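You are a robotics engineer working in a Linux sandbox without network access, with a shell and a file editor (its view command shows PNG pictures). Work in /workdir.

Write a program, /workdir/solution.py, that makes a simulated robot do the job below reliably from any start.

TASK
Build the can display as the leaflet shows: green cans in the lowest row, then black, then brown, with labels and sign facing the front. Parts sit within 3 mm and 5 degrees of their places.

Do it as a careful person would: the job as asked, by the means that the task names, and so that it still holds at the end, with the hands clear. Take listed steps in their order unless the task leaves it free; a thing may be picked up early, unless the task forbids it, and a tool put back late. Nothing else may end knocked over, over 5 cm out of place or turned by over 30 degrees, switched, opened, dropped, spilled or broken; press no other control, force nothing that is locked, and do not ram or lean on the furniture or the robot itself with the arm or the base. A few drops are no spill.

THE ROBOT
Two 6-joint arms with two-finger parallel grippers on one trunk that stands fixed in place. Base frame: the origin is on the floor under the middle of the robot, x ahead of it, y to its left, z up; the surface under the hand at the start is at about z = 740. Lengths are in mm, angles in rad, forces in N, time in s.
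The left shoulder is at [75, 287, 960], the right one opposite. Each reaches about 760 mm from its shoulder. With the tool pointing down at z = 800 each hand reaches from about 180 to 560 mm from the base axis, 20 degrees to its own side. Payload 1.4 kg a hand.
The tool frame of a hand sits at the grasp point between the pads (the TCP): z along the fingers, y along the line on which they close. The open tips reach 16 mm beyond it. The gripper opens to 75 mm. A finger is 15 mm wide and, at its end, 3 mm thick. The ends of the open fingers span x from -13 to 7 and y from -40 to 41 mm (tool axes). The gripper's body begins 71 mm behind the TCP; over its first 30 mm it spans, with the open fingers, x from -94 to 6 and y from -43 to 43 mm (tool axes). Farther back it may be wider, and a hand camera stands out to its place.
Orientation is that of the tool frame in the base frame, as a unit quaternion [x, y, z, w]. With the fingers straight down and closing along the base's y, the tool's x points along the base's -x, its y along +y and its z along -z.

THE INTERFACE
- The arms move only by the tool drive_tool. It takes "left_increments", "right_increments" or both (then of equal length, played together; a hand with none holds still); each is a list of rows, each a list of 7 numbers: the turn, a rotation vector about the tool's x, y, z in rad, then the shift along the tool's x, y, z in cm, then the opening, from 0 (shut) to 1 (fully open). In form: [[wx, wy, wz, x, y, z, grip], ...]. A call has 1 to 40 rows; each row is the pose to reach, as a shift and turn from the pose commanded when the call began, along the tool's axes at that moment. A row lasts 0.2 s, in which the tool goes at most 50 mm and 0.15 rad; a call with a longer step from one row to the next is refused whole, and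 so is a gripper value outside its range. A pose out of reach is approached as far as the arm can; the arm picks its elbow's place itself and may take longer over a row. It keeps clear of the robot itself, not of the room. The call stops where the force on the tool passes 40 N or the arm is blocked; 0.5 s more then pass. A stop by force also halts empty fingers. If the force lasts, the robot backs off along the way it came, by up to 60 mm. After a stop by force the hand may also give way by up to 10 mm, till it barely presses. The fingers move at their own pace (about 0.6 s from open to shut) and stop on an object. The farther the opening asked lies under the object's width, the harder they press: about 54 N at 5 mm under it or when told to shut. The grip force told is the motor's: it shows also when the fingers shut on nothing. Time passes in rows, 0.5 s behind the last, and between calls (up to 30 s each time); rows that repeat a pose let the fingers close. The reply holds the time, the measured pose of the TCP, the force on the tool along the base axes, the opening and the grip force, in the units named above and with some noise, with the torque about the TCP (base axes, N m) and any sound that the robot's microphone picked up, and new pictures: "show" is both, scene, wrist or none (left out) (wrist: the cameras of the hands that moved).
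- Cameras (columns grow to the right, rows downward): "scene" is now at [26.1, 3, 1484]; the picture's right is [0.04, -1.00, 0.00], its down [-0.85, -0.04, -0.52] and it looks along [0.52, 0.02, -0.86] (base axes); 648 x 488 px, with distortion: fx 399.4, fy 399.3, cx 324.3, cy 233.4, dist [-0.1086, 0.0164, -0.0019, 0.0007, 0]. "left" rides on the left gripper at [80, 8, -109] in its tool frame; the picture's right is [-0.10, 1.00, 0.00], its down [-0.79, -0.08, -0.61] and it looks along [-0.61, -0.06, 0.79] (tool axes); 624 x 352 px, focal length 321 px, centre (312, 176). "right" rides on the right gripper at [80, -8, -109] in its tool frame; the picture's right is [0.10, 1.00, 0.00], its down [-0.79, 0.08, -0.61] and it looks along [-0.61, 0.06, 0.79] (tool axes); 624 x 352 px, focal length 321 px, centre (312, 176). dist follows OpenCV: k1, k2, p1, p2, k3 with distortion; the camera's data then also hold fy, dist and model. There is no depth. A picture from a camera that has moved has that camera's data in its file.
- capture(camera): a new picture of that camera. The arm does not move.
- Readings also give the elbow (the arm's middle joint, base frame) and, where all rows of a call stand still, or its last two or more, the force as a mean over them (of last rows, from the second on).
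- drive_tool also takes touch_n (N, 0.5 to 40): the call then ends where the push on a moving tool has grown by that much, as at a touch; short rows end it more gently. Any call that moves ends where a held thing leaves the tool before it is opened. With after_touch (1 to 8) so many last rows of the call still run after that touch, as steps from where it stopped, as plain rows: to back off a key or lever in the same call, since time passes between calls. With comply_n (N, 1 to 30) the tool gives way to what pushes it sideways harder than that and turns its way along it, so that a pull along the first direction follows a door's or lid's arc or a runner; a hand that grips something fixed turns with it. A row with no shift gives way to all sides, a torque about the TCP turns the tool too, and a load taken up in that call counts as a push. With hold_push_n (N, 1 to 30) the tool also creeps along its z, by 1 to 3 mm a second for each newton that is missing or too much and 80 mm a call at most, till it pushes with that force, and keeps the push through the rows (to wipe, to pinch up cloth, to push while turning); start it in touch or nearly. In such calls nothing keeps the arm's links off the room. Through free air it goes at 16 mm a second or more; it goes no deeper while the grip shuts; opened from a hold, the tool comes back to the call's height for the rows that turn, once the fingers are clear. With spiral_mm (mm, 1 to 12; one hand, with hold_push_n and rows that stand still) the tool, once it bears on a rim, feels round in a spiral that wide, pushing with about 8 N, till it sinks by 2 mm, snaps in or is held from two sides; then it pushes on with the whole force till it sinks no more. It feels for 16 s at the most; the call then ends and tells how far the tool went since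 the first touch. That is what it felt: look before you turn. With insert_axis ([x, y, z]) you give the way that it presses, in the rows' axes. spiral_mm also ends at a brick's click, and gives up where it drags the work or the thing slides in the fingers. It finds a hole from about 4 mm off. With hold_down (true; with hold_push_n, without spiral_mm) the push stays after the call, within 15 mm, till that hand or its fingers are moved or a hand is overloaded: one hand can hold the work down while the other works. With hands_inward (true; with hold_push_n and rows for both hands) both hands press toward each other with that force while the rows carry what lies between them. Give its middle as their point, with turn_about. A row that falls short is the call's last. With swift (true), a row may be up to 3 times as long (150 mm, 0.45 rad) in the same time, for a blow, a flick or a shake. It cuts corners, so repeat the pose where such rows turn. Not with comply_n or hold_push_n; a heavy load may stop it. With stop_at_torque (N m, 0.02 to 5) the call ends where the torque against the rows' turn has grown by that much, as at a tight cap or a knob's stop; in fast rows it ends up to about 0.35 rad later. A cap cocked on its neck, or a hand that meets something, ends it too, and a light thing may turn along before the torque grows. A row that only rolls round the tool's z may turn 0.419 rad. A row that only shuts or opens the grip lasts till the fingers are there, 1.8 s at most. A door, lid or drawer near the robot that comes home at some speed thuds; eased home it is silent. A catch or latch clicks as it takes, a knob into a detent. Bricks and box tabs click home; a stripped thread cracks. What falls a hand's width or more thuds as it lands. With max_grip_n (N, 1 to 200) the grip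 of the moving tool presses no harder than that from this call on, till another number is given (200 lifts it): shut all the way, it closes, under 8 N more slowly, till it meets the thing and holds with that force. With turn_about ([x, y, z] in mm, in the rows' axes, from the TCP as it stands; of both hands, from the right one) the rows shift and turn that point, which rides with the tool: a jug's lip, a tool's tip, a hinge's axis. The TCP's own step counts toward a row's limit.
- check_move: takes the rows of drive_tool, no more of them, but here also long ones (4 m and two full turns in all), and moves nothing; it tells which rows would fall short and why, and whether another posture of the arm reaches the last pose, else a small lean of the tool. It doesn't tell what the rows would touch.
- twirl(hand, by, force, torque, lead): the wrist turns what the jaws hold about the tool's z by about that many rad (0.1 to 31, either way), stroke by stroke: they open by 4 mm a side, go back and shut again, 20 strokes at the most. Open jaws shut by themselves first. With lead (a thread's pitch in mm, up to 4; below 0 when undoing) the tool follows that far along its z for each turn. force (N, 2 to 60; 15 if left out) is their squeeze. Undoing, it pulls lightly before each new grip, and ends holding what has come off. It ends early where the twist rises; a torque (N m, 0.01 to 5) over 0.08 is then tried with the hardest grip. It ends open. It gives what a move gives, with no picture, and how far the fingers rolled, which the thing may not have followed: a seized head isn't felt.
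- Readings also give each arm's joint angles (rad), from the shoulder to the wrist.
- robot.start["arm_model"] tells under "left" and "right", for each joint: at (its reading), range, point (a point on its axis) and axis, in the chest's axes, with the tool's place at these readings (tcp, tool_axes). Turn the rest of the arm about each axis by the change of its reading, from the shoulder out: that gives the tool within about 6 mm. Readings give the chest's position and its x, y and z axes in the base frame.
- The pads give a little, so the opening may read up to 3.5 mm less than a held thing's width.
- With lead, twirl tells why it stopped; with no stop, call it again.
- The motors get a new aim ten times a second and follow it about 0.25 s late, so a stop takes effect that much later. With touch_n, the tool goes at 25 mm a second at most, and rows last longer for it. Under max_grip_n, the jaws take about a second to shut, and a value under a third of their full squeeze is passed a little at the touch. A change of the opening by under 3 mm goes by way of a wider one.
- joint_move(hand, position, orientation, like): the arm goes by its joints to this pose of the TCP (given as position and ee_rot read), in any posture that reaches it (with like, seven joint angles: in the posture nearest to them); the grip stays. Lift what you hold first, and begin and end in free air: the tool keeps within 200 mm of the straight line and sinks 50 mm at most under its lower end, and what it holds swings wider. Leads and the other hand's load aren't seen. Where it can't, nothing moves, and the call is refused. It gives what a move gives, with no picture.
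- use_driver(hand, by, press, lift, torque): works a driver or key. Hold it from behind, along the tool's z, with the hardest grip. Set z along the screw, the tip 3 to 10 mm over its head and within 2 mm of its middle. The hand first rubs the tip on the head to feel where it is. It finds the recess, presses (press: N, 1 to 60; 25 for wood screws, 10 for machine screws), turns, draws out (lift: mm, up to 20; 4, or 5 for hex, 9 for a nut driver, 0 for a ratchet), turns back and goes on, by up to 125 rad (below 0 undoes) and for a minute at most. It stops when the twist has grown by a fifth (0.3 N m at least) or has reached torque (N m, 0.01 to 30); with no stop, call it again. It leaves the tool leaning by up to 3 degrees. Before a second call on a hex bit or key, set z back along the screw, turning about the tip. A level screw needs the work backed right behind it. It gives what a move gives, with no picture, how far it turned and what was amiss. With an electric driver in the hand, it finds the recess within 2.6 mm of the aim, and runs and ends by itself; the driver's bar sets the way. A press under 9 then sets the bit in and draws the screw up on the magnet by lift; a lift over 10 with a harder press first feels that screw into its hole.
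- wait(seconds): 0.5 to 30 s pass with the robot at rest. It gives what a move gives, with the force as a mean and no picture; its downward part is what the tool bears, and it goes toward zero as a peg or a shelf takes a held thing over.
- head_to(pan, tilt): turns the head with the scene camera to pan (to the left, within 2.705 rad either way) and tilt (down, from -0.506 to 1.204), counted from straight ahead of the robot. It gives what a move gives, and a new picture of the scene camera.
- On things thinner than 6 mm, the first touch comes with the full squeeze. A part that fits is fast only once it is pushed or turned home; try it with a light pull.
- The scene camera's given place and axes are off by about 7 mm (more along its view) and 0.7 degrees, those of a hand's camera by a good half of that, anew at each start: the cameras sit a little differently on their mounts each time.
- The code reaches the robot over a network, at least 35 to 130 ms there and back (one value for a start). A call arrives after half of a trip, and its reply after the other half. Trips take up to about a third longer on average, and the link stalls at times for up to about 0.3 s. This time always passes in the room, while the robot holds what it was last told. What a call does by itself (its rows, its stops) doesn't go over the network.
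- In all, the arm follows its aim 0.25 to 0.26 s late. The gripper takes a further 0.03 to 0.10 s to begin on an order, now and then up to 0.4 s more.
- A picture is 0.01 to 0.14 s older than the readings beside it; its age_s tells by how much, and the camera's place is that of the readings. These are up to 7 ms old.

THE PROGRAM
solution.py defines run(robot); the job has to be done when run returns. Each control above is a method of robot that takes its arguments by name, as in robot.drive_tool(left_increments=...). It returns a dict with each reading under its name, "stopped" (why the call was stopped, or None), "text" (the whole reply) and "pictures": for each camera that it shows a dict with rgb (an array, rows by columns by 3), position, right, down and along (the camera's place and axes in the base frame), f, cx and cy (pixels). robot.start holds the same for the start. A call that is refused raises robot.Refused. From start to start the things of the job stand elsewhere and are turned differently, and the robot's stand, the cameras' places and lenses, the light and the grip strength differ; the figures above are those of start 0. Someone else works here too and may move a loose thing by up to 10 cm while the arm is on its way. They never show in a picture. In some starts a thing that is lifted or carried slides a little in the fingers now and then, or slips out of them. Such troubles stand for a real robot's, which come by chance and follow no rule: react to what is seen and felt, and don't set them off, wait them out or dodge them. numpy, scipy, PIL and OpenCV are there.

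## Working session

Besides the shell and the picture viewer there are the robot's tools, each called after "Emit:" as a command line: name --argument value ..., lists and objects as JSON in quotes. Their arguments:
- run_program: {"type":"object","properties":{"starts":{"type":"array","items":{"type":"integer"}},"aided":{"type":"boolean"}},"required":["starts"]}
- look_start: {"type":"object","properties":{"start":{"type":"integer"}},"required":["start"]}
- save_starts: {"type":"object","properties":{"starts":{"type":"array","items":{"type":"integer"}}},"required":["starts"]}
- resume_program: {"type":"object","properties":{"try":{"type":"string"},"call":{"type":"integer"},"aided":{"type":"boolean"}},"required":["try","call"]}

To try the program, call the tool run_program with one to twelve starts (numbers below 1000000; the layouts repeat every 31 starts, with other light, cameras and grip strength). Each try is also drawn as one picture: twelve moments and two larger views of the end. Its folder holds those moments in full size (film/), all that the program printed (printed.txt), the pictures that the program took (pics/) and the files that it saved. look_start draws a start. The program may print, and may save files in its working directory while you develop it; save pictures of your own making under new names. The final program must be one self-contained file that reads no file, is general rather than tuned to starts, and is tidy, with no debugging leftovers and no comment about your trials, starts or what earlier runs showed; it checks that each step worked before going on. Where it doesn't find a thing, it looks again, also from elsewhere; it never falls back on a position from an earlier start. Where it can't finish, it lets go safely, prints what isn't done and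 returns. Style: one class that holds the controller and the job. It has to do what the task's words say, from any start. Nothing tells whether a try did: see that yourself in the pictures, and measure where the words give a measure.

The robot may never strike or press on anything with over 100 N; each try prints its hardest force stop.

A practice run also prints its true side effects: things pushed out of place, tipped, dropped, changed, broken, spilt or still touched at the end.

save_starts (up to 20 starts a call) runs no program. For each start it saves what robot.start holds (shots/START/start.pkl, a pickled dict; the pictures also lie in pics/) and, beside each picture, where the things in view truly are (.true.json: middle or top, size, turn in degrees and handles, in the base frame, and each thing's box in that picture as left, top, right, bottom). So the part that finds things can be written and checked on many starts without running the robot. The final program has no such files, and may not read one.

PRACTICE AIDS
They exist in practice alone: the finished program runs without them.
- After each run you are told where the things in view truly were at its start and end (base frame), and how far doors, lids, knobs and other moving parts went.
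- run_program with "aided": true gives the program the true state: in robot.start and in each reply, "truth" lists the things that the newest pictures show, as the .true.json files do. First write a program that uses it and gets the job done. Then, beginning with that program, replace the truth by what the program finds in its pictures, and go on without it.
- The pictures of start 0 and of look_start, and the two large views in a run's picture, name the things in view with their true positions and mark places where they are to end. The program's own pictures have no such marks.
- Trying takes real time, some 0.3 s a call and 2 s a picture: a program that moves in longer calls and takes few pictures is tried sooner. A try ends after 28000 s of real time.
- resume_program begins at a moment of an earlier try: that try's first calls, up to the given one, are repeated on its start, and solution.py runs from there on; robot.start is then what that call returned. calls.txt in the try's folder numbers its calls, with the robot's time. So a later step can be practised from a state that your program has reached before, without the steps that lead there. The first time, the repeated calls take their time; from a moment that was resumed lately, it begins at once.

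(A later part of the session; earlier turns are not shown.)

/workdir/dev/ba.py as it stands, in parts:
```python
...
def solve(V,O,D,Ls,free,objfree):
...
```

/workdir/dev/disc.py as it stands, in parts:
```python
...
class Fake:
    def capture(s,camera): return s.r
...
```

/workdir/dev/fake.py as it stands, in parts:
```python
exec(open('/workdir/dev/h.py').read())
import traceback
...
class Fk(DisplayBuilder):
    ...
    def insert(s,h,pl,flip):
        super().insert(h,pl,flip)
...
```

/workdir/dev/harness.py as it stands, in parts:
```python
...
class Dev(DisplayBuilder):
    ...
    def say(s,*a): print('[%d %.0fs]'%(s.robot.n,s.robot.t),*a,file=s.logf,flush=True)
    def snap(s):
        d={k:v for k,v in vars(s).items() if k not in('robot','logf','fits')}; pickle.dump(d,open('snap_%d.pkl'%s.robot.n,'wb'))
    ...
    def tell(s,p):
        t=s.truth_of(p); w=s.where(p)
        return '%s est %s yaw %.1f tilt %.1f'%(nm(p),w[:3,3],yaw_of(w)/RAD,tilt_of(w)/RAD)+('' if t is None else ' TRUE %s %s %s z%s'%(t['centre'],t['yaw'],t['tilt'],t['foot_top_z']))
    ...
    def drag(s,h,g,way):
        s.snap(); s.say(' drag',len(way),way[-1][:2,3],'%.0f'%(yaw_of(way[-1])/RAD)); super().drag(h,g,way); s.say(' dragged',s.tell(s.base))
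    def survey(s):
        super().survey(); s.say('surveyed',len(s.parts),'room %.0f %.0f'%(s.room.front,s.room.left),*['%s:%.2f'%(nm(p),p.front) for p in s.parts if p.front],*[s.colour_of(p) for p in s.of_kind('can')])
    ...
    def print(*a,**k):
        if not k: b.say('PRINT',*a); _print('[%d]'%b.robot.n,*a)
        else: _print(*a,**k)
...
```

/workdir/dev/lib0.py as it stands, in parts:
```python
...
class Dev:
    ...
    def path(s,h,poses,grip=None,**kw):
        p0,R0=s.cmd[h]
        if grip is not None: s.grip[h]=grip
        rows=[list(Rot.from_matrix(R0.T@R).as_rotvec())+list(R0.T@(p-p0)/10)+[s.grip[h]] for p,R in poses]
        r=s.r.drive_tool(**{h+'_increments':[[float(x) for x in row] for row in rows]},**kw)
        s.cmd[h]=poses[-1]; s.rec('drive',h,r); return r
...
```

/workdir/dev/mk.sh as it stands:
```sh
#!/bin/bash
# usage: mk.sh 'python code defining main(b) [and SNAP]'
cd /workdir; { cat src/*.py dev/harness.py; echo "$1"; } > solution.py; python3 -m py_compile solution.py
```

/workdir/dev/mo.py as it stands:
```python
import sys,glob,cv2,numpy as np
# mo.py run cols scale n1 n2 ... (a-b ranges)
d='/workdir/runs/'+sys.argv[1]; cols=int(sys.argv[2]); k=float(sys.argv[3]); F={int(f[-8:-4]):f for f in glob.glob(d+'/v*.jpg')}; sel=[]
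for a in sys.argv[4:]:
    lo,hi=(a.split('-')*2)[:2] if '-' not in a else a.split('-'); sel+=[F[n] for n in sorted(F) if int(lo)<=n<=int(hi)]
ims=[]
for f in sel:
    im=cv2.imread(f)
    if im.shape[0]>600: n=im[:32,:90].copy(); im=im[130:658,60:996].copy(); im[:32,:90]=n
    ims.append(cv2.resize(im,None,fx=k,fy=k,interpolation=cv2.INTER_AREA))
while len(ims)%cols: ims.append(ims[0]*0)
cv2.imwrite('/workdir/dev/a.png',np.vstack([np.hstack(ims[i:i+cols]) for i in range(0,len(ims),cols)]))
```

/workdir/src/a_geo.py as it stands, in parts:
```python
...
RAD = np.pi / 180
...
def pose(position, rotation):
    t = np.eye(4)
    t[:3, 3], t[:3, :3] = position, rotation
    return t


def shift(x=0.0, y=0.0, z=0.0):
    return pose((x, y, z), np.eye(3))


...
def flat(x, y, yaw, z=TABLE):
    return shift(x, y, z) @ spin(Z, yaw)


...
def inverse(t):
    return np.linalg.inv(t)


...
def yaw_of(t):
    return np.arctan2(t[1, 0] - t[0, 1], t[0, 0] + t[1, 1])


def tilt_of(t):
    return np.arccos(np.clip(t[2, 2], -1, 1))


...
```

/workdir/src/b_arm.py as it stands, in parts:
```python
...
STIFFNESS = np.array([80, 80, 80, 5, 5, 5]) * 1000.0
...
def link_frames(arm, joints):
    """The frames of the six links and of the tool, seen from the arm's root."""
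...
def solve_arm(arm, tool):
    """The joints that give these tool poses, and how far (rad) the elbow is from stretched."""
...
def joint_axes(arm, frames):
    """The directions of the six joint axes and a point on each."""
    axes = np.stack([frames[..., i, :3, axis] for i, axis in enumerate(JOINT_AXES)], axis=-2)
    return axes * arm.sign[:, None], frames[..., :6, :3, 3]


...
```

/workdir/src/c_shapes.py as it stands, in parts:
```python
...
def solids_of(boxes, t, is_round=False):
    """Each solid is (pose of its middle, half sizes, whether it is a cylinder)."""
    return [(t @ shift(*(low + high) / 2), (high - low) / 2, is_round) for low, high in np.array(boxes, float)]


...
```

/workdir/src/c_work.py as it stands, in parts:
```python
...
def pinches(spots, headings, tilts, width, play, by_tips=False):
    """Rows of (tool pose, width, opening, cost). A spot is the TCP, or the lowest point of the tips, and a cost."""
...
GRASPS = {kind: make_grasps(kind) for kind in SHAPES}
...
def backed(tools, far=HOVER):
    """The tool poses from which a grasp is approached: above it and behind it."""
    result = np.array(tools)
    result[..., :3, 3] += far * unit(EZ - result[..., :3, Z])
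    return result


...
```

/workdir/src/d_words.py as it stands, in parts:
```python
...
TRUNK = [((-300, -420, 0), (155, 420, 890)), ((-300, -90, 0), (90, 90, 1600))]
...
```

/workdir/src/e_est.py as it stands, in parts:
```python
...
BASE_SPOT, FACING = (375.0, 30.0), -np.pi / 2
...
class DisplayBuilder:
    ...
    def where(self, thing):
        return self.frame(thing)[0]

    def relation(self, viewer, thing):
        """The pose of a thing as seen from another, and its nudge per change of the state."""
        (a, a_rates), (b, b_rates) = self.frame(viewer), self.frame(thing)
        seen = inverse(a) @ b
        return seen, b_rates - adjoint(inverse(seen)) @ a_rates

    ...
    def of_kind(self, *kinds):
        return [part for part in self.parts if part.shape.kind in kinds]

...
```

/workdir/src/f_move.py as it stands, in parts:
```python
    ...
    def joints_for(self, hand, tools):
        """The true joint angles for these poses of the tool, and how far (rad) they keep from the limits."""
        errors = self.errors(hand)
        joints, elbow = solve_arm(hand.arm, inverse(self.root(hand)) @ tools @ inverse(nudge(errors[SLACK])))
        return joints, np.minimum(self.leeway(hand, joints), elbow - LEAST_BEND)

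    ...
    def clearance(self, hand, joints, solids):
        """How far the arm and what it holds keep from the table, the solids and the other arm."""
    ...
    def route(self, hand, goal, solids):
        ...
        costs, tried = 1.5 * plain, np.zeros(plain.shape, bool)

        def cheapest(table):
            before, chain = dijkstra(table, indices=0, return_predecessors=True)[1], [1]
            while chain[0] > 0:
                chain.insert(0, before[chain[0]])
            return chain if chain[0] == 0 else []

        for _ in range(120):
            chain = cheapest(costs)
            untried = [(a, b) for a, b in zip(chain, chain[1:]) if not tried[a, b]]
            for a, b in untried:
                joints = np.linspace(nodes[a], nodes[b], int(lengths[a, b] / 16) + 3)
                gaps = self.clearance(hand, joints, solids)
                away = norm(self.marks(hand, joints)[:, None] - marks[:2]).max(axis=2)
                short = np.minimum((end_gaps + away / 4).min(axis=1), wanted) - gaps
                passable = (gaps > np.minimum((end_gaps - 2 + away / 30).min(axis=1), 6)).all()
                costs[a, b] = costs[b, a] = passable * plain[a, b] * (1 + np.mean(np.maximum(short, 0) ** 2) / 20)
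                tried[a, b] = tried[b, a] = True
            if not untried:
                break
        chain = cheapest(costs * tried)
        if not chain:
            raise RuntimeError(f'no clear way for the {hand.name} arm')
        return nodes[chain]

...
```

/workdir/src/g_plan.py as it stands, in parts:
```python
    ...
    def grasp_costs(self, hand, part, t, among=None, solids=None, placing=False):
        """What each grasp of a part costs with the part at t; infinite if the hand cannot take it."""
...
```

```bash
cd /workdir && cat > /tmp/e.py <<'EOF'
import sys; sys.path.insert(0,'/workdir/dev'); from sub import sub
sub('f_move.py',"for _ in range(120):\n            chain = cheapest(costs)","for _ in range(600):\n            chain = cheapest(costs)")
sub('f_move.py',"                tried[a, b] = tried[b, a] = True\n","                tried[a, b] = tried[b, a] = True\n                if not passable:\n                    break\n")
sub('f_move.py',"(70, 1)","(40, 1)"); sub('f_move.py',"(70, 6)","(40, 6)")
EOF
python3 /tmp/e.py; export OMP_NUM_THREADS=1 OPENBLAS_NUM_THREADS=1; (timeout 260 python3 dev/fake.py 14 0 3 5 17 > /tmp/f1.txt &  timeout 260 python3 dev/fake.py 14 18 21 24 28 > /tmp/f2.txt; wait); cat /tmp/f1.txt /tmp/f2.txt | sed 's/looks:[^|]*|/|/' | cut -c1-620
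```

```text
0 OK 36s cpu, 490 s, 162 | R:si1/35$3 | R:si2/35$3 | L:lo3/0$1 | L:lo7/0$1 | [shunt(614,355)>(507,366) L:sh11/20$11] L:sh11/10$1 | R:si14/35$5 | R:ca13/30$2 | R:ca12/30$3 | R:ca9/30$3 | R:ca8/30$4 | [shunt(684,-373)>(515,-336) R:ca10/40$3] R:ca10/20$2 | R:ca4/10$2 | R:ca5/10$3 | [shunt(615,-283)>(506,-334) R:ca6/20$1] R:ca6/10$2
3 OK 33s cpu, 487 s, 154 | L:si1/35$3 | R:si2/35$3 | L:lo3/0$1 | L:lo7/0$1 | [shunt(616,225)>(546,360) L:sh11/20$13] L:sh11/0$1 | R:si14/50$8 | R:ca12/40$5 | R:ca13/30$3 | R:ca10/40$4 | R:ca9/30$3 | R:ca8/10$4 | [shunt(300,-204)>(301,-199) R:ca4/10$1] L:ca4/20$6 | R:ca5/10$2 | [shunt(615,-192)>(505,-225) R:ca6/30$2] R:ca6/10$2
5 OK 33s cpu, 453 s, 145 | L:si1/35$4 | R:si2/35$3 | L:lo3/0$1 | L:lo7/10$1 | L:sh11/40$4 | R:si14/40$7 | R:ca12/40$7 | R:ca13/30$3 | R:ca10/40$4 | R:ca9/30$3 | R:ca8/10$5 | R:ca4/20$4 | R:ca5/10$2 | [shunt(657,-181)>(505,-273) R:ca6/40$3] R:ca6/10$2
17 FAIL too many attempts 14s cpu, 195 s, 68 | L:si1/35$4 | R:si2/35$3 | L:lo3/0$1 | L:lo7/0$1 | L:sh11/10$1 | !no sign is within reach!
18 FAIL too many attempts 25s cpu, 403 s, 112 | L:si1/35$3 | R:si2/35$3 | L:lo3/0$1 | L:lo7/40$4 | L:sh11/10$1 | [shunt(343,-249)>(342,-247) R:ca12/10$1] [shunt(343,-247)>(344,-244) R:ca12/10$1] [shunt(344,-244)>(339,-242) R:ca12/10$1] [shunt(339,-242)>(337,-241) R:ca12/10$1] [shunt(338,-241)>(338,-239) R:ca12/10$1] [shunt(338,-238)>(339,-238) R:ca12/10$1] [shunt(340,-238)>(333,-241) R:ca12/10$1] [shunt(334,-241)>(335,-240) R:ca12/10$1] [shunt(336,-240)>(338,-239) R:ca12/10$1] [shunt(338,-239)>(337,-241) R:ca12/10$1]
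21 OK 27s cpu, 457 s, 144 | L:si1/40$4 | R:si2/35$3 | L:lo7/0$1 | L:lo3/0$1 | L:sh11/30$4 | R:si14/40$7 | R:ca13/40$4 | R:ca12/30$3 | R:ca10/40$4 | R:ca9/30$3 | R:ca8/20$2 | L:ca4/10$4 | R:ca5/10$3 | [shunt(675,-243)>(511,-291) R:ca6/40$3] R:ca6/10$2
24 FAIL too many attempts 12s cpu, 168 s, 64 | R:si1/35$3 | R:si2/35$3 | L:lo7/0$1 | L:lo3/0$1 | L:sh11/10$2 | !no sign is within reach!
28 OK 42s cpu, 525 s, 158 | L:si1/35$3 | R:si2/35$3 | L:lo7/0$1 | L:lo3/10$1 | [shunt(651,445)>(488,444) L:sh11/40$13] L:sh11/0$1 | R:si14/50$8 | R:ca12/40$6 | R:ca13/30$3 | R:ca9/40$5 | R:ca8/30$5 | R:ca10/50$6 | [shunt(342,-184)>(345,-171) R:ca4/10$1] L:ca4/20$5 | R:ca5/10$2 | [shunt(656,-189)>(500,-220) R:ca6/30$2] R:ca6/10$2
```

```bash
cd /workdir && cat > /tmp/d.py <<'EOF'
exec(open('/workdir/dev/fake.py').read().split("if __name__")[0])
G=GRASPS['sign']=Record(**{key: np.array(column) for key, column in zip(('tools', 'widths', 'openings', 'costs'), zip(*pinches([(x, 0, 44, abs(x) / 25) for x in (-90,-45,0,45,90)], (0, 180), range(0, 56, 10), 5, 16)))})
for n,y in ((17,102),(18,84),(24,30),(28,138),(14,78)):
    B=b=Fk(n); s,=b.of_kind('sign'); x=422 if n==14 else 375
    b.base.pose=flat(x,y,FACING)
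    for p in b.of_kind('side','long row','short row'): p.lost=True
    print(n,b.where(s)[:3,3])
    for h in b.hands:
      for nme,t,pl in(('pick',b.where(s),False),('place',b.base.pose@b.places[5].pose,True)):
        c=b.grasp_costs(h,s,t,placing=pl); print(h.name,nme,' | '.join(' '.join('%2.0f'%v if v<99 else ' .' for v in r) for r in c.reshape(5,2,6).transpose(1,0,2).reshape(10,6)))
EOF
python3 /tmp/d.py
```

```text
17 [ 480. -164.  748.]
left pick  .  .  .  .  .  . |  .  .  .  .  .  . |  .  .  .  .  .  . |  .  .  .  .  .  . |  .  .  .  .  .  . |  .  .  .  .  .  . |  .  .  .  .  .  . |  .  .  .  .  .  . |  .  .  .  .  .  . |  .  .  .  .  .  .
left place  .  .  .  .  7  8 |  .  .  .  4  4  5 |  .  .  .  2  .  . |  .  .  .  4  .  . |  .  .  .  6  .  . |  .  .  .  .  .  . |  .  .  .  .  .  . |  .  .  .  .  .  . |  .  .  .  .  .  . |  .  .  .  .  .  .
right pick  .  .  .  .  .  . |  .  .  .  .  .  . |  .  .  .  .  .  . |  .  .  .  .  .  . |  .  .  .  .  .  . |  .  .  5  5  .  . |  .  3  3  3  .  . |  1  1  1  1  .  . |  3  3  3  3  .  . |  4  4  4  5  7  .
right place  .  .  .  .  .  . |  .  .  .  .  .  . |  .  .  .  .  .  . |  .  .  .  .  .  . |  .  .  .  .  .  . |  .  .  .  .  .  . |  .  .  .  .  .  . |  .  .  .  .  .  . |  .  .  .  .  4  4 |  .  .  .  .  5  6
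18 [ 321. -176.  748.]
left pick  .  .  .  .  .  . |  .  .  .  .  .  . |  .  .  .  .  .  . |  .  .  .  .  .  . |  .  .  .  .  .  . |  .  .  .  .  .  . |  .  .  .  .  .  . |  .  .  .  .  .  . |  .  .  .  .  .  . |  .  .  .  .  .  .
left place  .  .  .  6  6  7 |  .  .  .  4  4  4 |  .  .  .  2  .  . |  .  .  .  4  .  . |  .  .  .  .  .  . |  .  .  .  .  .  . |  .  .  .  .  .  . |  .  .  .  .  .  . |  .  .  .  .  .  . |  .  .  .  .  .  .
right pick  .  .  .  .  .  . |  .  .  .  .  .  . |  .  .  .  .  .  . |  .  .  .  .  .  . |  .  .  .  .  .  . |  4  4  4  5  .  . |  2  3  3  3  .  . |  1  1  2  .  .  . |  3  .  .  .  .  . |  .  .  .  .  .  .
right place  .  .  .  .  .  . |  .  .  .  .  .  . |  .  .  .  .  .  . |  .  .  .  .  .  . |  .  .  .  .  .  . |  .  .  .  .  .  . |  .  .  .  .  .  . |  .  .  .  .  .  . |  .  .  .  .  4  4 |  .  .  .  6  5  6
24 [ 339. -263.  748.]
left pick  .  .  .  .  .  . |  .  .  .  .  .  . |  .  .  .  .  .  . |  .  .  .  .  .  . |  .  .  .  .  .  . |  .  .  .  .  .  . |  .  .  .  .  .  . |  .  .  .  .  .  . |  .  .  .  .  .  . |  .  .  .  .  .  .
left place  .  .  .  5  6  6 |  .  .  .  3  4  4 |  .  .  .  2  .  . |  .  .  .  .  .  . |  .  .  .  .  .  . |  .  .  .  .  .  . |  .  .  .  .  .  . |  .  .  .  .  .  . |  .  .  .  .  .  . |  .  .  .  .  .  .
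right pick  .  .  .  .  .  . |  .  .  .  .  .  . |  .  .  .  .  .  . |  .  .  .  .  .  . |  .  .  .  .  .  . |  4  4  4  5  .  . |  2  3  3  3  .  . |  1  1  1  2  .  . |  2  .  .  .  .  . |  .  .  .  .  .  .
right place  .  .  .  .  .  . |  .  .  .  .  .  . |  .  .  .  .  .  . |  .  .  .  .  .  . |  .  .  .  .  .  . |  .  .  .  .  .  . |  .  .  .  .  .  . |  .  .  .  .  .  . |  .  .  .  4  4  4 |  .  .  .  5  5  6
28 [ 486. -124.  748.]
left pick  .  .  .  .  .  . |  .  .  .  .  .  . |  .  .  .  .  .  . |  .  .  .  .  .  . |  .  .  .  .  .  . |  .  .  .  .  .  . |  .  .  .  .  .  . |  .  .  .  .  .  . |  .  .  .  3  4  4 |  .  .  5  5  5  6
left place  .  .  .  .  .  . |  .  .  .  4  4  5 |  .  .  .  2  .  . |  .  .  .  4  .  . |  .  .  .  6  .  . |  .  .  .  .  .  . |  .  .  .  .  .  . |  .  .  .  .  .  . |  .  .  .  .  .  . |  .  .  .  .  .  .
right pick  .  .  .  .  .  . |  .  .  .  .  .  . |  .  .  .  .  .  . |  .  .  .  .  .  . |  .  .  .  .  .  . |  .  .  5  5  .  . |  .  3  3  3  .  . |  1  1  1  1  .  . |  3  3  3  3  3  4 |  4  4  4  5  5  6
right place  .  .  .  .  .  . |  .  .  .  .  .  . |  .  .  .  .  .  . |  .  .  .  .  .  . |  .  .  .  .  .  . |  .  .  .  .  .  . |  .  .  .  .  .  . |  .  .  .  .  .  . |  .  .  .  .  .  4 |  .  .  .  .  5  6
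14 [ 535. -180.  748.]
left pick  .  .  .  .  .  . |  .  .  .  .  .  . |  .  .  .  .  .  . |  .  .  .  .  .  . |  .  .  .  .  .  . |  .  .  .  .  .  . |  .  .  .  .  .  . |  .  .  .  .  .  . |  .  .  .  .  .  . |  .  .  .  .  .  6
left place  .  .  .  .  .  . |  .  .  .  .  .  5 |  .  .  .  .  .  . |  .  .  .  .  .  . |  .  .  .  .  .  . |  .  .  .  .  .  . |  .  .  .  .  .  . |  .  .  .  .  .  . |  .  .  .  .  .  . |  .  .  .  .  .  .
right pick  .  .  .  .  .  . |  .  .  .  .  .  . |  .  .  .  .  .  . |  .  .  .  .  .  . |  .  .  .  .  .  . |  .  .  .  5  .  . |  .  .  3  3  .  . |  .  1  1  1  .  . |  3  3  3  3  3  4 |  4  4  4  5  5  6
right place  .  .  .  .  .  . |  .  .  .  .  .  . |  .  .  .  .  .  . |  .  .  .  .  .  . |  .  .  .  .  .  . |  .  .  .  .  .  . |  .  .  .  .  .  . |  .  .  .  .  .  . |  .  .  .  .  .  5 |  .  .  .  .  .  6
```

```bash
cd /workdir && cat > /tmp/d.py <<'EOF'
exec(open('/workdir/dev/fake.py').read().split("if __name__")[0])
B=b=Fk(24); h=b.right; print(h.arm.limits.T, h.arm.root,[l[:3,3] for l in h.arm.links])
for y in (30,100):
  for x in (0,45,90):
    for tilt in (10,20,30,40):
        T=flat(375,y,FACING)@b.places[5].pose@pinches([(x,0,44,0)],(180,),(tilt,),5,16)[0][0]
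        j,e=solve_arm(h.arm,shift(*-h.arm.root)@np.array([T,shift(z=40)@T])); print(y,x,tilt,j[0],j[1],e)
s,=b.of_kind('sign')
for x in (0,45,90):
    for tilt in (20,30,40):
        T=b.where(s)@pinches([(x,0,44,0)],(180,),(tilt,),5,16)[0][0]; j,l=b.joints_for(h,np.array([T,backed(T)])); print(x,tilt,j[0],j[1],l,b.clearance(h,j,solids_of(TRUNK,shift())))
EOF
python3 /tmp/d.py
```

```text
[[-2.58 -1.54  0.36 -1.54  0.03 -2.06]
 [ 3.02  2.06  3.05  1.54  3.11  2.06]] [  60.  -300.   919.3] [array([0., 0., 0.]), array([19.98,  0.  , 40.9 ]), array([264.05,   0.  ,   0.  ]), array([252.15,   0.  ,   0.  ]), array([  0.  ,   0.  , -73.95]), array([0., 0., 0.]), array([ -43.94,    0.02, -166.33])]
30 0 10 [ 0.7   1.14  0.24  1.65  1.44 -0.86] [ 0.7   1.08  0.24  1.71  1.44 -0.86] [0. 0.]
30 0 20 [ 0.66  1.12  0.24  1.56  1.3  -0.88] [ 0.66  1.06  0.24  1.62  1.3  -0.88] [0. 0.]
30 0 30 [ 0.61  0.92  0.64  1.26  1.15 -0.89] [ 0.61  1.05  0.24  1.53  1.15 -0.89] [0.4 0. ]
30 0 40 [ 0.56  0.75  1.    0.97  1.   -0.88] [ 0.56  0.79  0.76  1.17  1.   -0.88] [0.76 0.52]
30 45 10 [ 0.63  1.12  0.24  1.68  1.43 -0.93] [ 0.63  1.06  0.24  1.74  1.43 -0.93] [0. 0.]
30 45 20 [ 0.58  0.94  0.57  1.43  1.28 -0.96] [ 0.58  1.03  0.24  1.67  1.28 -0.96] [0.33 0.  ]
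30 45 30 [ 0.53  0.76  0.92  1.17  1.13 -0.97] [ 0.53  0.83  0.64  1.39  1.13 -0.97] [0.68 0.4 ]
30 45 40 [ 0.48  0.65  1.15  0.97  0.96 -0.98] [ 0.48  0.67  0.96  1.14  0.96 -0.98] [0.91 0.72]
30 90 10 [ 0.56  0.94  0.57  1.54  1.42 -1.01] [ 0.56  1.03  0.24  1.78  1.42 -1.01] [0.33 0.  ]
30 90 20 [ 0.5   0.77  0.88  1.32  1.27 -1.04] [ 0.5   0.86  0.55  1.56  1.27 -1.04] [0.64 0.31]
30 90 30 [ 0.45  0.66  1.09  1.15  1.1  -1.07] [ 0.45  0.7   0.87  1.33  1.1  -1.07] [0.85 0.63]
30 90 40 [ 0.39  0.59  1.25  0.99  0.93 -1.08] [ 0.39  0.6   1.08  1.16  0.93 -1.08] [1.01 0.84]
100 0 10 [ 0.79  1.17  0.24  1.6   1.45 -0.77] [ 0.79  1.11  0.24  1.66  1.45 -0.77] [0. 0.]
100 0 20 [ 0.76  1.16  0.24  1.5   1.32 -0.78] [ 0.76  1.1   0.24  1.56  1.32 -0.78] [0. 0.]
100 0 30 [ 0.72  1.15  0.24  1.39  1.18 -0.78] [ 0.72  1.08  0.24  1.45  1.18 -0.78] [0. 0.]
100 0 40 [ 0.68  1.03  0.49  1.13  1.05 -0.76] [ 0.68  1.09  0.24  1.33  1.05 -0.76] [0.25 0.  ]
100 45 10 [ 0.74  1.15  0.24  1.63  1.44 -0.83] [ 0.74  1.09  0.24  1.69  1.44 -0.83] [0. 0.]
100 45 20 [ 0.69  1.14  0.24  1.54  1.3  -0.85] [ 0.69  1.07  0.24  1.6   1.3  -0.85] [0. 0.]
100 45 30 [ 0.65  1.13  0.24  1.44  1.16 -0.85] [ 0.65  1.06  0.24  1.5   1.16 -0.85] [0. 0.]
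100 45 40 [ 0.6   0.82  0.87  1.    1.01 -0.84] [ 0.6   0.89  0.58  1.22  1.01 -0.84] [0.63 0.34]
100 90 10 [ 0.67  1.13  0.24  1.66  1.43 -0.89] [ 0.67  1.07  0.24  1.72  1.43 -0.89] [0. 0.]
100 90 20 [ 0.62  1.11  0.24  1.58  1.29 -0.92] [ 0.62  1.05  0.24  1.64  1.29 -0.92] [0. 0.]
100 90 30 [ 0.58  0.84  0.79  1.21  1.14 -0.93] [ 0.58  1.01  0.3   1.53  1.14 -0.93] [0.55 0.06]
100 90 40 [ 0.53  0.7   1.07  0.97  0.98 -0.92] [ 0.53  0.73  0.87  1.15  0.98 -0.92] [0.83 0.63]
0 20 [0.15 0.2  2.44 0.16 1.66 0.25] [0.16 0.01 2.39 0.41 1.66 0.26] [0.56 0.62] [32.53 34.11]
0 30 [ 0.18  0.11  2.62 -0.09  1.72  0.26] [ 0.2  -0.13  2.57  0.2   1.73  0.28] [0.39 0.43] [20.3   8.67]
0 40 [ 0.22  0.07  2.78 -0.38  1.79  0.27] [ 0.25 -0.25  2.75 -0.03  1.81  0.29] [0.22 0.25] [12.17 -5.48]
45 20 [0.2  0.05 2.61 0.14 1.68 0.3 ] [ 0.21 -0.16  2.54  0.43  1.68  0.32] [0.39 0.46] [-12.14   6.82]
45 30 [ 0.25 -0.05  2.78 -0.08  1.75  0.32] [ 0.27 -0.32  2.71  0.27  1.77  0.35] [0.23 0.3 ] [-24.36 -17.71]
45 40 [ 0.31 -0.09  2.94 -0.35  1.84  0.34] [ 0.36 -0.48  2.87  0.11  1.87  0.38] [0.07 0.13] [-32.5  -43.54]
90 20 [ 0.28 -0.11  2.77  0.16  1.7   0.38] [ 0.3  -0.35  2.67  0.5   1.71  0.4 ] [0.23 0.33] [-45.27   5.94]
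90 30 [ 0.35 -0.23  2.92 -0.02  1.8   0.42] [ 0.4  -0.54  2.81  0.41  1.82  0.46] [0.09 0.19] [-67.94 -17.71]
90 40 [ 0.45 -0.32  3.06 -0.22  1.93  0.46] [ 0.54 -0.74  2.95  0.35  1.98  0.54] [-0.06  0.06] [-77.16 -43.54]
```

```bash
cd /workdir && dev/mk.sh "
ATTEMPTS=4
def main(b):
    b.survey(); b.persist(b.set_base)"
```

```text
(no output)
```

Emit:
run_program --starts '[4,9,10,27]' --aided true

```text
start 4: the program ran to its end; ended at 106 s after 70 calls; force stops 0; side effects: none; picture: runs/015_start4/film.png
truly, at the start (base frame, mm): display base middle [496.0, 87.0, 752.0], turned -95.0 degrees; stepped side middle [495.0, -90.0, 835.0], turned 1.0 degrees; stepped side middle [496.0, -135.0, 835.0], turned 1.0 degrees; three-well shelf middle [369.0, 389.0, 746.0], turned -98.0 degrees; slim sweet corn tuna can middle [316.0, -223.0, 768.0], turned -122.0 degrees; slim sweet corn tuna can middle [425.0, -343.0, 768.0], turned -87.0 degrees; slim sweet corn tuna can middle [729.0, -232.0, 768.0], turned -57.0 degrees; three-well shelf middle [469.0, 406.0, 746.0], turned -88.0 degrees; slim hot pepper tuna can middle [348.0, -377.0, 768.0], turned 168.0 degrees; slim hot pepper tuna can middle [571.0, -257.0, 768.0], turned -77.0 degrees; slim hot pepper tuna can middle [655.0, -348.0, 768.0], turned -118.0 degrees; two-well shelf middle [560.0, 391.0, 746.0], turned -90.0 degrees; slim sweet pepper tuna can middle [418.0, -259.0, 768.0], turned -50.0 degrees; slim sweet pepper tuna can middle [525.0, -355.0, 768.0], turned -147.0 degrees; header sign middle [497.0, -180.0, 778.0], turned -179.0 degrees; tuna fillet tin middle [340.0, -480.0, 753.0], turned -87.0 degrees
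truly, at the end (base frame, mm): display base middle [386.0, 79.0, 752.0], turned -88.0 degrees; stepped side middle [495.0, -90.0, 835.0], turned 1.0 degrees; stepped side middle [496.0, -135.0, 835.0], turned 1.0 degrees; three-well shelf middle [369.0, 389.0, 746.0], turned -98.0 degrees; slim sweet corn tuna can middle [316.0, -223.0, 768.0], turned -122.0 degrees; slim sweet corn tuna can middle [425.0, -343.0, 768.0], turned -87.0 degrees; slim sweet corn tuna can middle [729.0, -232.0, 768.0], turned -57.0 degrees; three-well shelf middle [469.0, 406.0, 746.0], turned -88.0 degrees; slim hot pepper tuna can middle [348.0, -377.0, 768.0], turned 168.0 degrees; slim hot pepper tuna can middle [571.0, -257.0, 768.0], turned -77.0 degrees; slim hot pepper tuna can middle [655.0, -348.0, 768.0], turned -118.0 degrees; two-well shelf middle [560.0, 391.0, 746.0], turned -90.0 degrees; slim sweet pepper tuna can middle [418.0, -259.0, 768.0], turned -50.0 degrees; slim sweet pepper tuna can middle [525.0, -355.0, 768.0], turned -147.0 degrees; header sign middle [497.0, -180.0, 778.0], turned -179.0 degrees; tuna fillet tin middle [340.0, -480.0, 753.0], turned -87.0 degrees
calls 70 t 105.6 placed 0

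start 9: the program ran to its end; ended at 137 s after 85 calls; force stops 0; side effects: none; picture: runs/015_start9/film.png
truly, at the start (base frame, mm): display base middle [493.0, 87.0, 752.0], turned 2.0 degrees; stepped side middle [441.0, -83.0, 835.0], turned -1.0 degrees; stepped side middle [440.0, -128.0, 835.0], turned -1.0 degrees; three-well shelf middle [441.0, 396.0, 746.0], turned -119.0 degrees; slim sweet corn tuna can middle [310.0, -246.0, 768.0], turned -126.0 degrees; slim sweet corn tuna can middle [438.0, -337.0, 768.0], turned -65.0 degrees; slim sweet corn tuna can middle [604.0, -255.0, 768.0], turned -45.0 degrees; three-well shelf middle [302.0, 383.0, 746.0], turned 91.0 degrees; slim hot pepper tuna can middle [350.0, -346.0, 768.0], turned -103.0 degrees; slim hot pepper tuna can middle [521.0, -255.0, 768.0], turned -45.0 degrees; slim hot pepper tuna can middle [715.0, -323.0, 768.0], turned -151.0 degrees; two-well shelf middle [683.0, 350.0, 746.0], turned -35.0 degrees; slim sweet pepper tuna can middle [405.0, -251.0, 768.0], turned -24.0 degrees; slim sweet pepper tuna can middle [583.0, -350.0, 768.0], turned -126.0 degrees; header sign middle [439.0, -173.0, 778.0], turned 179.0 degrees; tuna fillet tin middle [340.0, -480.0, 753.0], turned -87.0 degrees
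truly, at the end (base frame, mm): display base middle [393.0, 80.0, 752.0], turned -90.0 degrees; stepped side middle [441.0, -83.0, 835.0], turned -1.0 degrees; stepped side middle [440.0, -128.0, 835.0], turned -1.0 degrees; three-well shelf middle [453.0, 423.0, 746.0], turned -124.0 degrees; slim sweet corn tuna can middle [310.0, -246.0, 768.0], turned -126.0 degrees; slim sweet corn tuna can middle [438.0, -337.0, 768.0], turned -65.0 degrees; slim sweet corn tuna can middle [604.0, -255.0, 768.0], turned -45.0 degrees; three-well shelf middle [302.0, 383.0, 746.0], turned 91.0 degrees; slim hot pepper tuna can middle [350.0, -346.0, 768.0], turned -103.0 degrees; slim hot pepper tuna can middle [521.0, -255.0, 768.0], turned -45.0 degrees; slim hot pepper tuna can middle [715.0, -323.0, 768.0], turned -151.0 degrees; two-well shelf middle [683.0, 350.0, 746.0], turned -35.0 degrees; slim sweet pepper tuna can middle [405.0, -251.0, 768.0], turned -24.0 degrees; slim sweet pepper tuna can middle [583.0, -350.0, 768.0], turned -126.0 degrees; header sign middle [439.0, -173.0, 778.0], turned 179.0 degrees; tuna fillet tin middle [340.0, -480.0, 753.0], turned -87.0 degrees
calls 85 t 137.0 placed 0

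start 10: the program ran to its end; ended at 121 s after 80 calls; force stops 0; side effects: none; picture: runs/015_start10/film.png
truly, at the start (base frame, mm): display base middle [479.0, 31.0, 752.0], turned 174.0 degrees; stepped side middle [374.0, -135.0, 835.0], turned 2.0 degrees; stepped side middle [376.0, -180.0, 835.0], turned 2.0 degrees; three-well shelf middle [266.0, 318.0, 746.0], turned -88.0 degrees; slim sweet corn tuna can middle [291.0, -298.0, 768.0], turned -124.0 degrees; slim sweet corn tuna can middle [388.0, -407.0, 768.0], turned -69.0 degrees; slim sweet corn tuna can middle [613.0, -294.0, 768.0], turned -79.0 degrees; three-well shelf middle [443.0, 333.0, 746.0], turned -69.0 degrees; slim hot pepper tuna can middle [281.0, -424.0, 768.0], turned -55.0 degrees; slim hot pepper tuna can middle [577.0, -208.0, 768.0], turned -53.0 degrees; slim hot pepper tuna can middle [589.0, -426.0, 768.0], turned -95.0 degrees; two-well shelf middle [597.0, 369.0, 746.0], turned -91.0 degrees; slim sweet pepper tuna can middle [433.0, -296.0, 768.0], turned -32.0 degrees; slim sweet pepper tuna can middle [517.0, -344.0, 768.0], turned -104.0 degrees; header sign middle [378.0, -225.0, 778.0], turned -178.0 degrees; tuna fillet tin middle [290.0, -530.0, 753.0], turned -87.0 degrees
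truly, at the end (base frame, mm): display base middle [362.0, 33.0, 752.0], turned -90.0 degrees; stepped side middle [374.0, -135.0, 835.0], turned 2.0 degrees; stepped side middle [376.0, -180.0, 835.0], turned 2.0 degrees; three-well shelf middle [269.0, 346.0, 746.0], turned -90.0 degrees; slim sweet corn tuna can middle [291.0, -298.0, 768.0], turned -124.0 degrees; slim sweet corn tuna can middle [388.0, -407.0, 768.0], turned -69.0 degrees; slim sweet corn tuna can middle [613.0, -294.0, 768.0], turned -79.0 degrees; three-well shelf middle [428.0, 391.0, 746.0], turned -52.0 degrees; slim hot pepper tuna can middle [281.0, -424.0, 768.0], turned -55.0 degrees; slim hot pepper tuna can middle [577.0, -208.0, 768.0], turned -53.0 degrees; slim hot pepper tuna can middle [589.0, -426.0, 768.0], turned -95.0 degrees; two-well shelf middle [597.0, 369.0, 746.0], turned -91.0 degrees; slim sweet pepper tuna can middle [433.0, -296.0, 768.0], turned -32.0 degrees; slim sweet pepper tuna can middle [517.0, -344.0, 768.0], turned -104.0 degrees; header sign middle [378.0, -225.0, 778.0], turned -178.0 degrees; panel rest middle [376.0, -180.0, 750.0], turned -88.0 degrees
calls 80 t 120.3 placed 0

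start 27: the program ran to its end; ended at 188 s after 128 calls; force stops 0; side effects: none; picture: runs/015_start27/film.png
truly, at the start (base frame, mm): display base middle [362.0, 86.0, 752.0], turned 90.0 degrees; stepped side middle [428.0, -94.0, 835.0], turned -2.0 degrees; stepped side middle [426.0, -139.0, 835.0], turned -2.0 degrees; three-well shelf middle [313.0, 389.0, 746.0], turned -104.0 degrees; slim sweet corn tuna can middle [305.0, -255.0, 768.0], turned -125.0 degrees; slim sweet corn tuna can middle [388.0, -337.0, 768.0], turned -65.0 degrees; slim sweet corn tuna can middle [659.0, -195.0, 768.0], turned -46.0 degrees; three-well shelf middle [430.0, 384.0, 746.0], turned -90.0 degrees; slim hot pepper tuna can middle [259.0, -358.0, 768.0], turned -67.0 degrees; slim hot pepper tuna can middle [471.0, -255.0, 768.0], turned -45.0 degrees; slim hot pepper tuna can middle [650.0, -294.0, 768.0], turned -161.0 degrees; two-well shelf middle [582.0, 373.0, 746.0], turned -110.0 degrees; slim sweet pepper tuna can middle [388.0, -255.0, 768.0], turned -45.0 degrees; slim sweet pepper tuna can middle [471.0, -336.0, 768.0], turned -108.0 degrees; header sign middle [425.0, -184.0, 778.0], turned 178.0 degrees; panel rest middle [426.0, -139.0, 750.0], turned -92.0 degrees
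truly, at the end (base frame, mm): display base middle [395.0, 72.0, 752.0], turned -90.0 degrees; stepped side middle [424.0, -100.0, 835.0], turned 1.0 degrees; stepped side middle [425.0, -145.0, 835.0], turned 1.0 degrees; three-well shelf middle [289.0, 420.0, 746.0], turned -109.0 degrees; slim sweet corn tuna can middle [305.0, -255.0, 768.0], turned -125.0 degrees; slim sweet corn tuna can middle [388.0, -337.0, 768.0], turned -65.0 degrees; slim sweet corn tuna can middle [659.0, -195.0, 768.0], turned -46.0 degrees; three-well shelf middle [464.0, 429.0, 746.0], turned -89.0 degrees; slim hot pepper tuna can middle [259.0, -358.0, 768.0], turned -67.0 degrees; slim hot pepper tuna can middle [471.0, -255.0, 768.0], turned -45.0 degrees; slim hot pepper tuna can middle [650.0, -294.0, 768.0], turned -161.0 degrees; two-well shelf middle [582.0, 373.0, 746.0], turned -110.0 degrees; slim sweet pepper tuna can middle [388.0, -255.0, 768.0], turned -45.0 degrees; slim sweet pepper tuna can middle [471.0, -336.0, 768.0], turned -108.0 degrees; header sign middle [426.0, -190.0, 778.0], turned -179.0 degrees; tuna fillet tin middle [290.0, -480.0, 753.0], turned -87.0 degrees
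[104] Setback: the fingers shut to 0 mm, not on the base
calls 128 t 187.5 placed 0
```

```bash
cd /workdir && for s in 10 27; do echo == $s; sed -n '/surveyed/,$p' runs/015_start$s/log.txt | cut -c1-200; done
```

```text
== 10
[26 53s] surveyed 15 room 216 512 base0:0.54 sign6:0.15 can7:0.63 can8:0.01 can9:0.05 can10:0.58 can11:0.30 can12:0.57 can13:0.56 can14:0.98 green black green brown green brown black black
[26 53s] STEP set_base
[27 53s]   look scene 15 seen;
[27 53s]  shunt long1 [275.2 347.8] 91
[27 53s]  reach left long1 est [270.8 318.2 740. ] yaw 92.0 tilt 0.0 TRUE [266.0, 318.0, 746.0] -88.0 0 z[740.0, 752.0] grasp 2 [ 0.  0. 18.] tilt 0
[29 60s]   look left 2 seen;
[32 64s]   shut 60.0 off [-3.3  0.   0.9] [ 0.  -0.9 -0.8]
[34 65s]   look left 2 seen; long1:0.81/1.00/1
[36 66s]   look left 2 seen; long1:0.83/1.00/0
[40 71s]   look left 2 seen;
[40 71s]  let go long1 est [274.  346.1 740.6] yaw 90.1 tilt 0.4 TRUE [269.0, 346.0, 746.0] -90.0 0 z[740.0, 752.0]
[40 71s]  shunt long2 [430.8 391.9] 128
[40 71s]  reach left long2 est [448.  333.5 740. ] yaw 111.4 tilt 0.0 TRUE [443.0, 333.0, 746.0] -69.0 0 z[740.0, 752.0] grasp 10 [ 0.  0. 18.] tilt 0
[42 77s]   look left 3 seen; base0*0.49/1.00/0
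[45 82s]   shut 60.0 off [-0.5  1.7  0.6] [-0.5 -0.1 -0.3]
[47 83s]   look left 3 seen; long2:0.80/1.00/0
[49 85s]   look left 3 seen; long2:0.79/1.00/0
[53 89s]   look left 3 seen;
[53 89s]  let go long2 est [431.9 391.7 740.7] yaw 128.5 tilt 0.3 TRUE [428.0, 391.0, 746.0] -52.0 0 z[740.0, 752.0]
[53 89s]  reach left base0 est [484.5  32.  740. ] yaw 174.5 tilt 0.0 TRUE [479.0, 31.0, 752.0] 174.0 0 z[740.0, 765.0] grasp 49 [127.5 -40.   29.4] tilt 15
[56 94s]   look left 3 seen;
[57 96s]   settle 0 1.1 [-0.7  0.2  0.8] [ 0.1 -0.2  0.1]
[58 96s]   look left 3 seen; side5*0.45/1.00/0
[62 99s]   settle 3 3.0 [ 0.5 -0.7  1.2] [0.3 0.  0.1]
[65 103s]   shut 14.9 off [ 1.4  0.3 -0.3] [-0.2 -0.  -0.2]
[65 103s]  drag 37 [375.  36.] -90
[79 120s]   look left 7 seen;
[79 120s]  dragged base0 est [366.6  33.1 740. ] yaw -90.4 tilt 0.0 TRUE [362.0, 33.0, 752.0] -90.0 0 z[740.0, 765.0]
[80 120s]   look scene 13 seen; can14*0.48/1.00/1
== 27
[28 60s] surveyed 15 room 206 560 base0:0.34 sign6:0.62 can7:0.01 can8:0.29 can9:0.84 can10:0.58 can11:0.16 can12:0.63 can13:1.00 can14:0.41 black brown black green green brown black green
[28 60s] STEP set_base
[29 60s]   look scene 15 seen;
[29 60s]  shunt long1 [291.  421.9] 71
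[29 60s]  reach left long1 est [313.7 390.6 740. ] yaw 76.5 tilt 0.0 TRUE [313.0, 389.0, 746.0] -104.0 0 z[740.0, 752.0] grasp 2 [ 0.  0. 18.] tilt 0
[31 69s]   look left 3 seen;
[33 72s]   settle 1 2.3 [1.  0.7 0.8] [-0.  -0.1  0.4]
[34 72s]   look left 3 seen;
[37 76s]   shut 59.9 off [ 0.4 -0.6  0.2] [ 0.3 -0.2 -0.4]
[39 77s]   look left 3 seen; long1:0.82/1.00/1
[41 78s]   look left 2 seen; long1:0.85/1.00/0
[45 84s]   look left 3 seen;
[45 84s]  let go long1 est [289.4 421.9 740.8] yaw 70.7 tilt 0.1 TRUE [289.0, 420.0, 746.0] -109.0 0 z[740.0, 752.0]
[45 84s]  shunt long2 [465.5 432.1] 91
[45 84s]  reach left long2 est [430.3 385.2 740. ] yaw 89.9 tilt 0.0 TRUE [430.0, 384.0, 746.0] -90.0 0 z[740.0, 752.0] grasp 2 [ 0.  0. 18.] tilt 0
[47 86s]   look left 3 seen;
[50 90s]   shut 59.9 off [ 2.  -1.8 -0.5] [ 0.7 -0.3  0.4]
[52 92s]   look left 3 seen; long2:0.85/1.00/0
[54 93s]   look left 3 seen; long2:0.85/1.00/0
[58 99s]   look left 3 seen;
[58 99s]  let go long2 est [465.  429.9 740.5] yaw 90.6 tilt 0.1 TRUE [464.0, 429.0, 746.0] -89.0 0 z[740.0, 752.0]
[58 99s]  reach left base0 est [363.1  87.  739.9] yaw 89.7 tilt 0.0 TRUE [362.0, 86.0, 752.0] 90.0 0 z[740.0, 765.0] grasp 52 [127.5 -40.   28.5] tilt 0
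[61 105s]   look left 3 seen;
[65 108s]   settle 3 3.8 [-0.7 -0.1 -1.2] [ 0.2 -0.2  0.2]
[66 108s]   look left 3 seen;
[69 112s]   settle 2 2.1 [ 0.7 -0.4 -0.3] [-0.   0.1  0. ]
[72 115s]   shut 14.9 off [ 0.2 -0.5  0.2] [ 0.4 -0.1 -0.2]
[72 115s]  drag 42 [375. 120.] -66
[87 135s]   look left 3 seen; base0*0.14/0.05/2 can7*0.16/1.00/1 can10*0.15/1.00/1
[87 135s]  dragged base0 est [377.5 108.  740. ] yaw -64.0 tilt 0.0 TRUE [346.0, 112.0, 752.0] -48.0 0 z[740.0, 765.0]
[88 135s]   look scene 11 seen; side5*0.18/1.00/0 sign6*0.47/1.00/0 base0*0.14/1.00/0 side4*0.24/1.00/0
[90 144s]   look scene 12 seen; side5*0.31/1.00/2 side4*0.40/1.00/2 sign6*0.47/1.00/0
[90 144s]  reach left base0 est [348.2 114.3 740. ] yaw -48.3 tilt 0.0 TRUE [346.0, 112.0, 752.0] -48.0 0 z[740.0, 765.0] grasp 24 [-127.5   40.    28.5] tilt 0
[92 149s]   look left 2 seen; long2*0.36/1.00/0
[94 151s]   settle 1 3.5 [1.3 0.4 0.3] [-0.   0.2  0.1]
[95 151s]   look left 1 seen; long1*0.93/1.00/45 base0*0.93/0.46/42
[96 151s]   look scene 10 seen; side5*0.32/1.00/2 side4*0.40/1.00/2 sign6*0.46/1.00/0 shor3*0.48/1.00/0
[99 156s]   settle 2 3.7 [-0.2  0.2 -0.3] [ 0.3 -0.2 -0.1]
[104 163s] PRINT Setback: the fingers shut to 0 mm, not on the base
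[105 163s]   look scene 13 seen; sign6*0.45/1.00/0
[105 163s]  reach left base0 est [348.  114.5 740. ] yaw -48.4 tilt 0.0 TRUE [346.0, 112.0, 752.0] -48.0 0 z[740.0, 765.0] grasp 24 [-127.5   40.    28.5] tilt 0
[107 165s]   look left 3 seen;
[112 170s]   settle 4 2.8 [1.2 1.7 0.7] [-0.2  0.2 -0.1]
[113 170s]   look left 3 seen;
[115 172s]   settle 1 3.3 [-0.4 -0.6  0.4] [ 0.1  0.  -0.1]
[118 176s]   shut 14.9 off [-0.2  0.9  1. ] [-0.5  0.1 -0.1]
[118 176s]  drag 19 [375.  78.] -90
[127 188s]   look left 3 seen;
[127 188s]  dragged base0 est [396.   75.3 740. ] yaw -90.1 tilt 0.0 TRUE [395.0, 72.0, 752.0] -90.0 0 z[740.0, 765.0]
[128 188s]   look scene 14 seen; sign6*0.45/1.00/0
```

```bash
cd /workdir && python3 dev/mo.py 015_start27 3 0.65 61 66 87 88 92 95 96 107 113
```

```text
(no output)
```

View /workdir/dev/a.png

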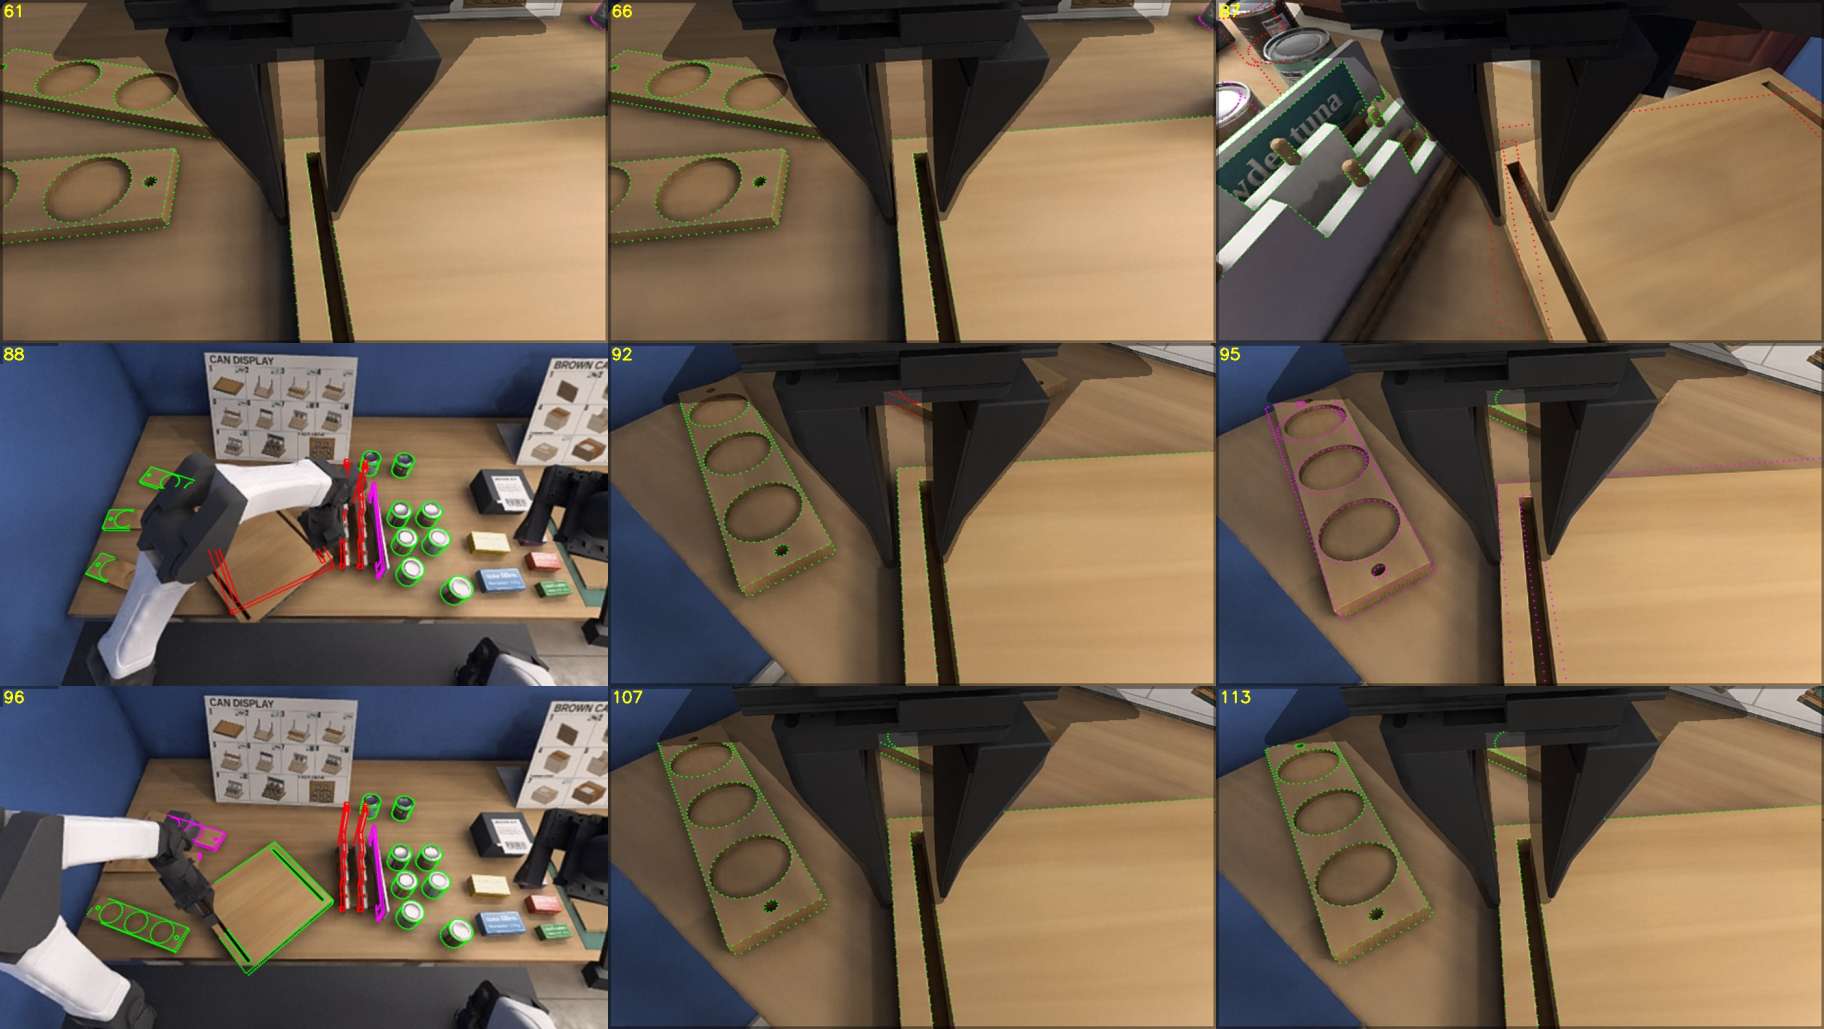

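```bash
cd /workdir && cat > /tmp/e.py <<'EOF'
import sys; sys.path.insert(0,'/workdir/dev'); from sub import sub
sub('/workdir/dev/harness.py',"""        s.snap(); s.say(' drag',len(way),way[-1][:2,3],'%.0f'%(yaw_of(way[-1])/RAD)); super().drag(h,g,way); s.say(' dragged',s.tell(s.base))
""","""        s.snap(); s.say(' drag',len(way),way[-1][:2,3],'%.0f'%(yaw_of(way[-1])/RAD)); s.dr=(s.relation(s.base,h)[0],way); super().drag(h,g,way); s.dr=None; s.say(' dragged',s.tell(s.base))
    dr=None
    def drive(s,h,aims,grips=None):
        super().drive(h,aims,grips)
        if s.dr and grips is None:
            t=s.where(h)@inverse(s.dr[0]); fr=link_frames(h.arm,h.joints); ax,pv=joint_axes(h.arm,fr); J=np.c_[np.cross(ax,fr[6,:3,3]-pv),ax]
            w=np.linalg.solve(J,(h.joints-h.aim-h.lags[h.way,range(6)])*STIFFNESS)
            s.say('   at',t[:3,3],'yaw %.1f tilt %.1f open %.1f'%(yaw_of(t)/RAD,tilt_of(t)/RAD,h.opening),'F',w[:3],'M',w[3:].round(-1),*([s.tell(s.base).partition('TRUE')[2]] if s.robot.capture(camera='scene') else []))
""")
EOF
python3 /tmp/e.py; ls runs/015_start27/snap*; dev/mk.sh "
SNAP=('015_start27',72)
def main(b):
    w=b.base_ways(); way=min(w,key=len)[:42]
    print([(int(t[0,3]),int(t[1,3]),int(yaw_of(t)/RAD)) for t in way[3::4]])
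    b.drag(b.left,52,way)"
```

```text
runs/015_start27/snap_104.pkl
runs/015_start27/snap_118.pkl
runs/015_start27/snap_127.pkl
runs/015_start27/snap_128.pkl
runs/015_start27/snap_28.pkl
runs/015_start27/snap_72.pkl
runs/015_start27/snap_87.pkl
```

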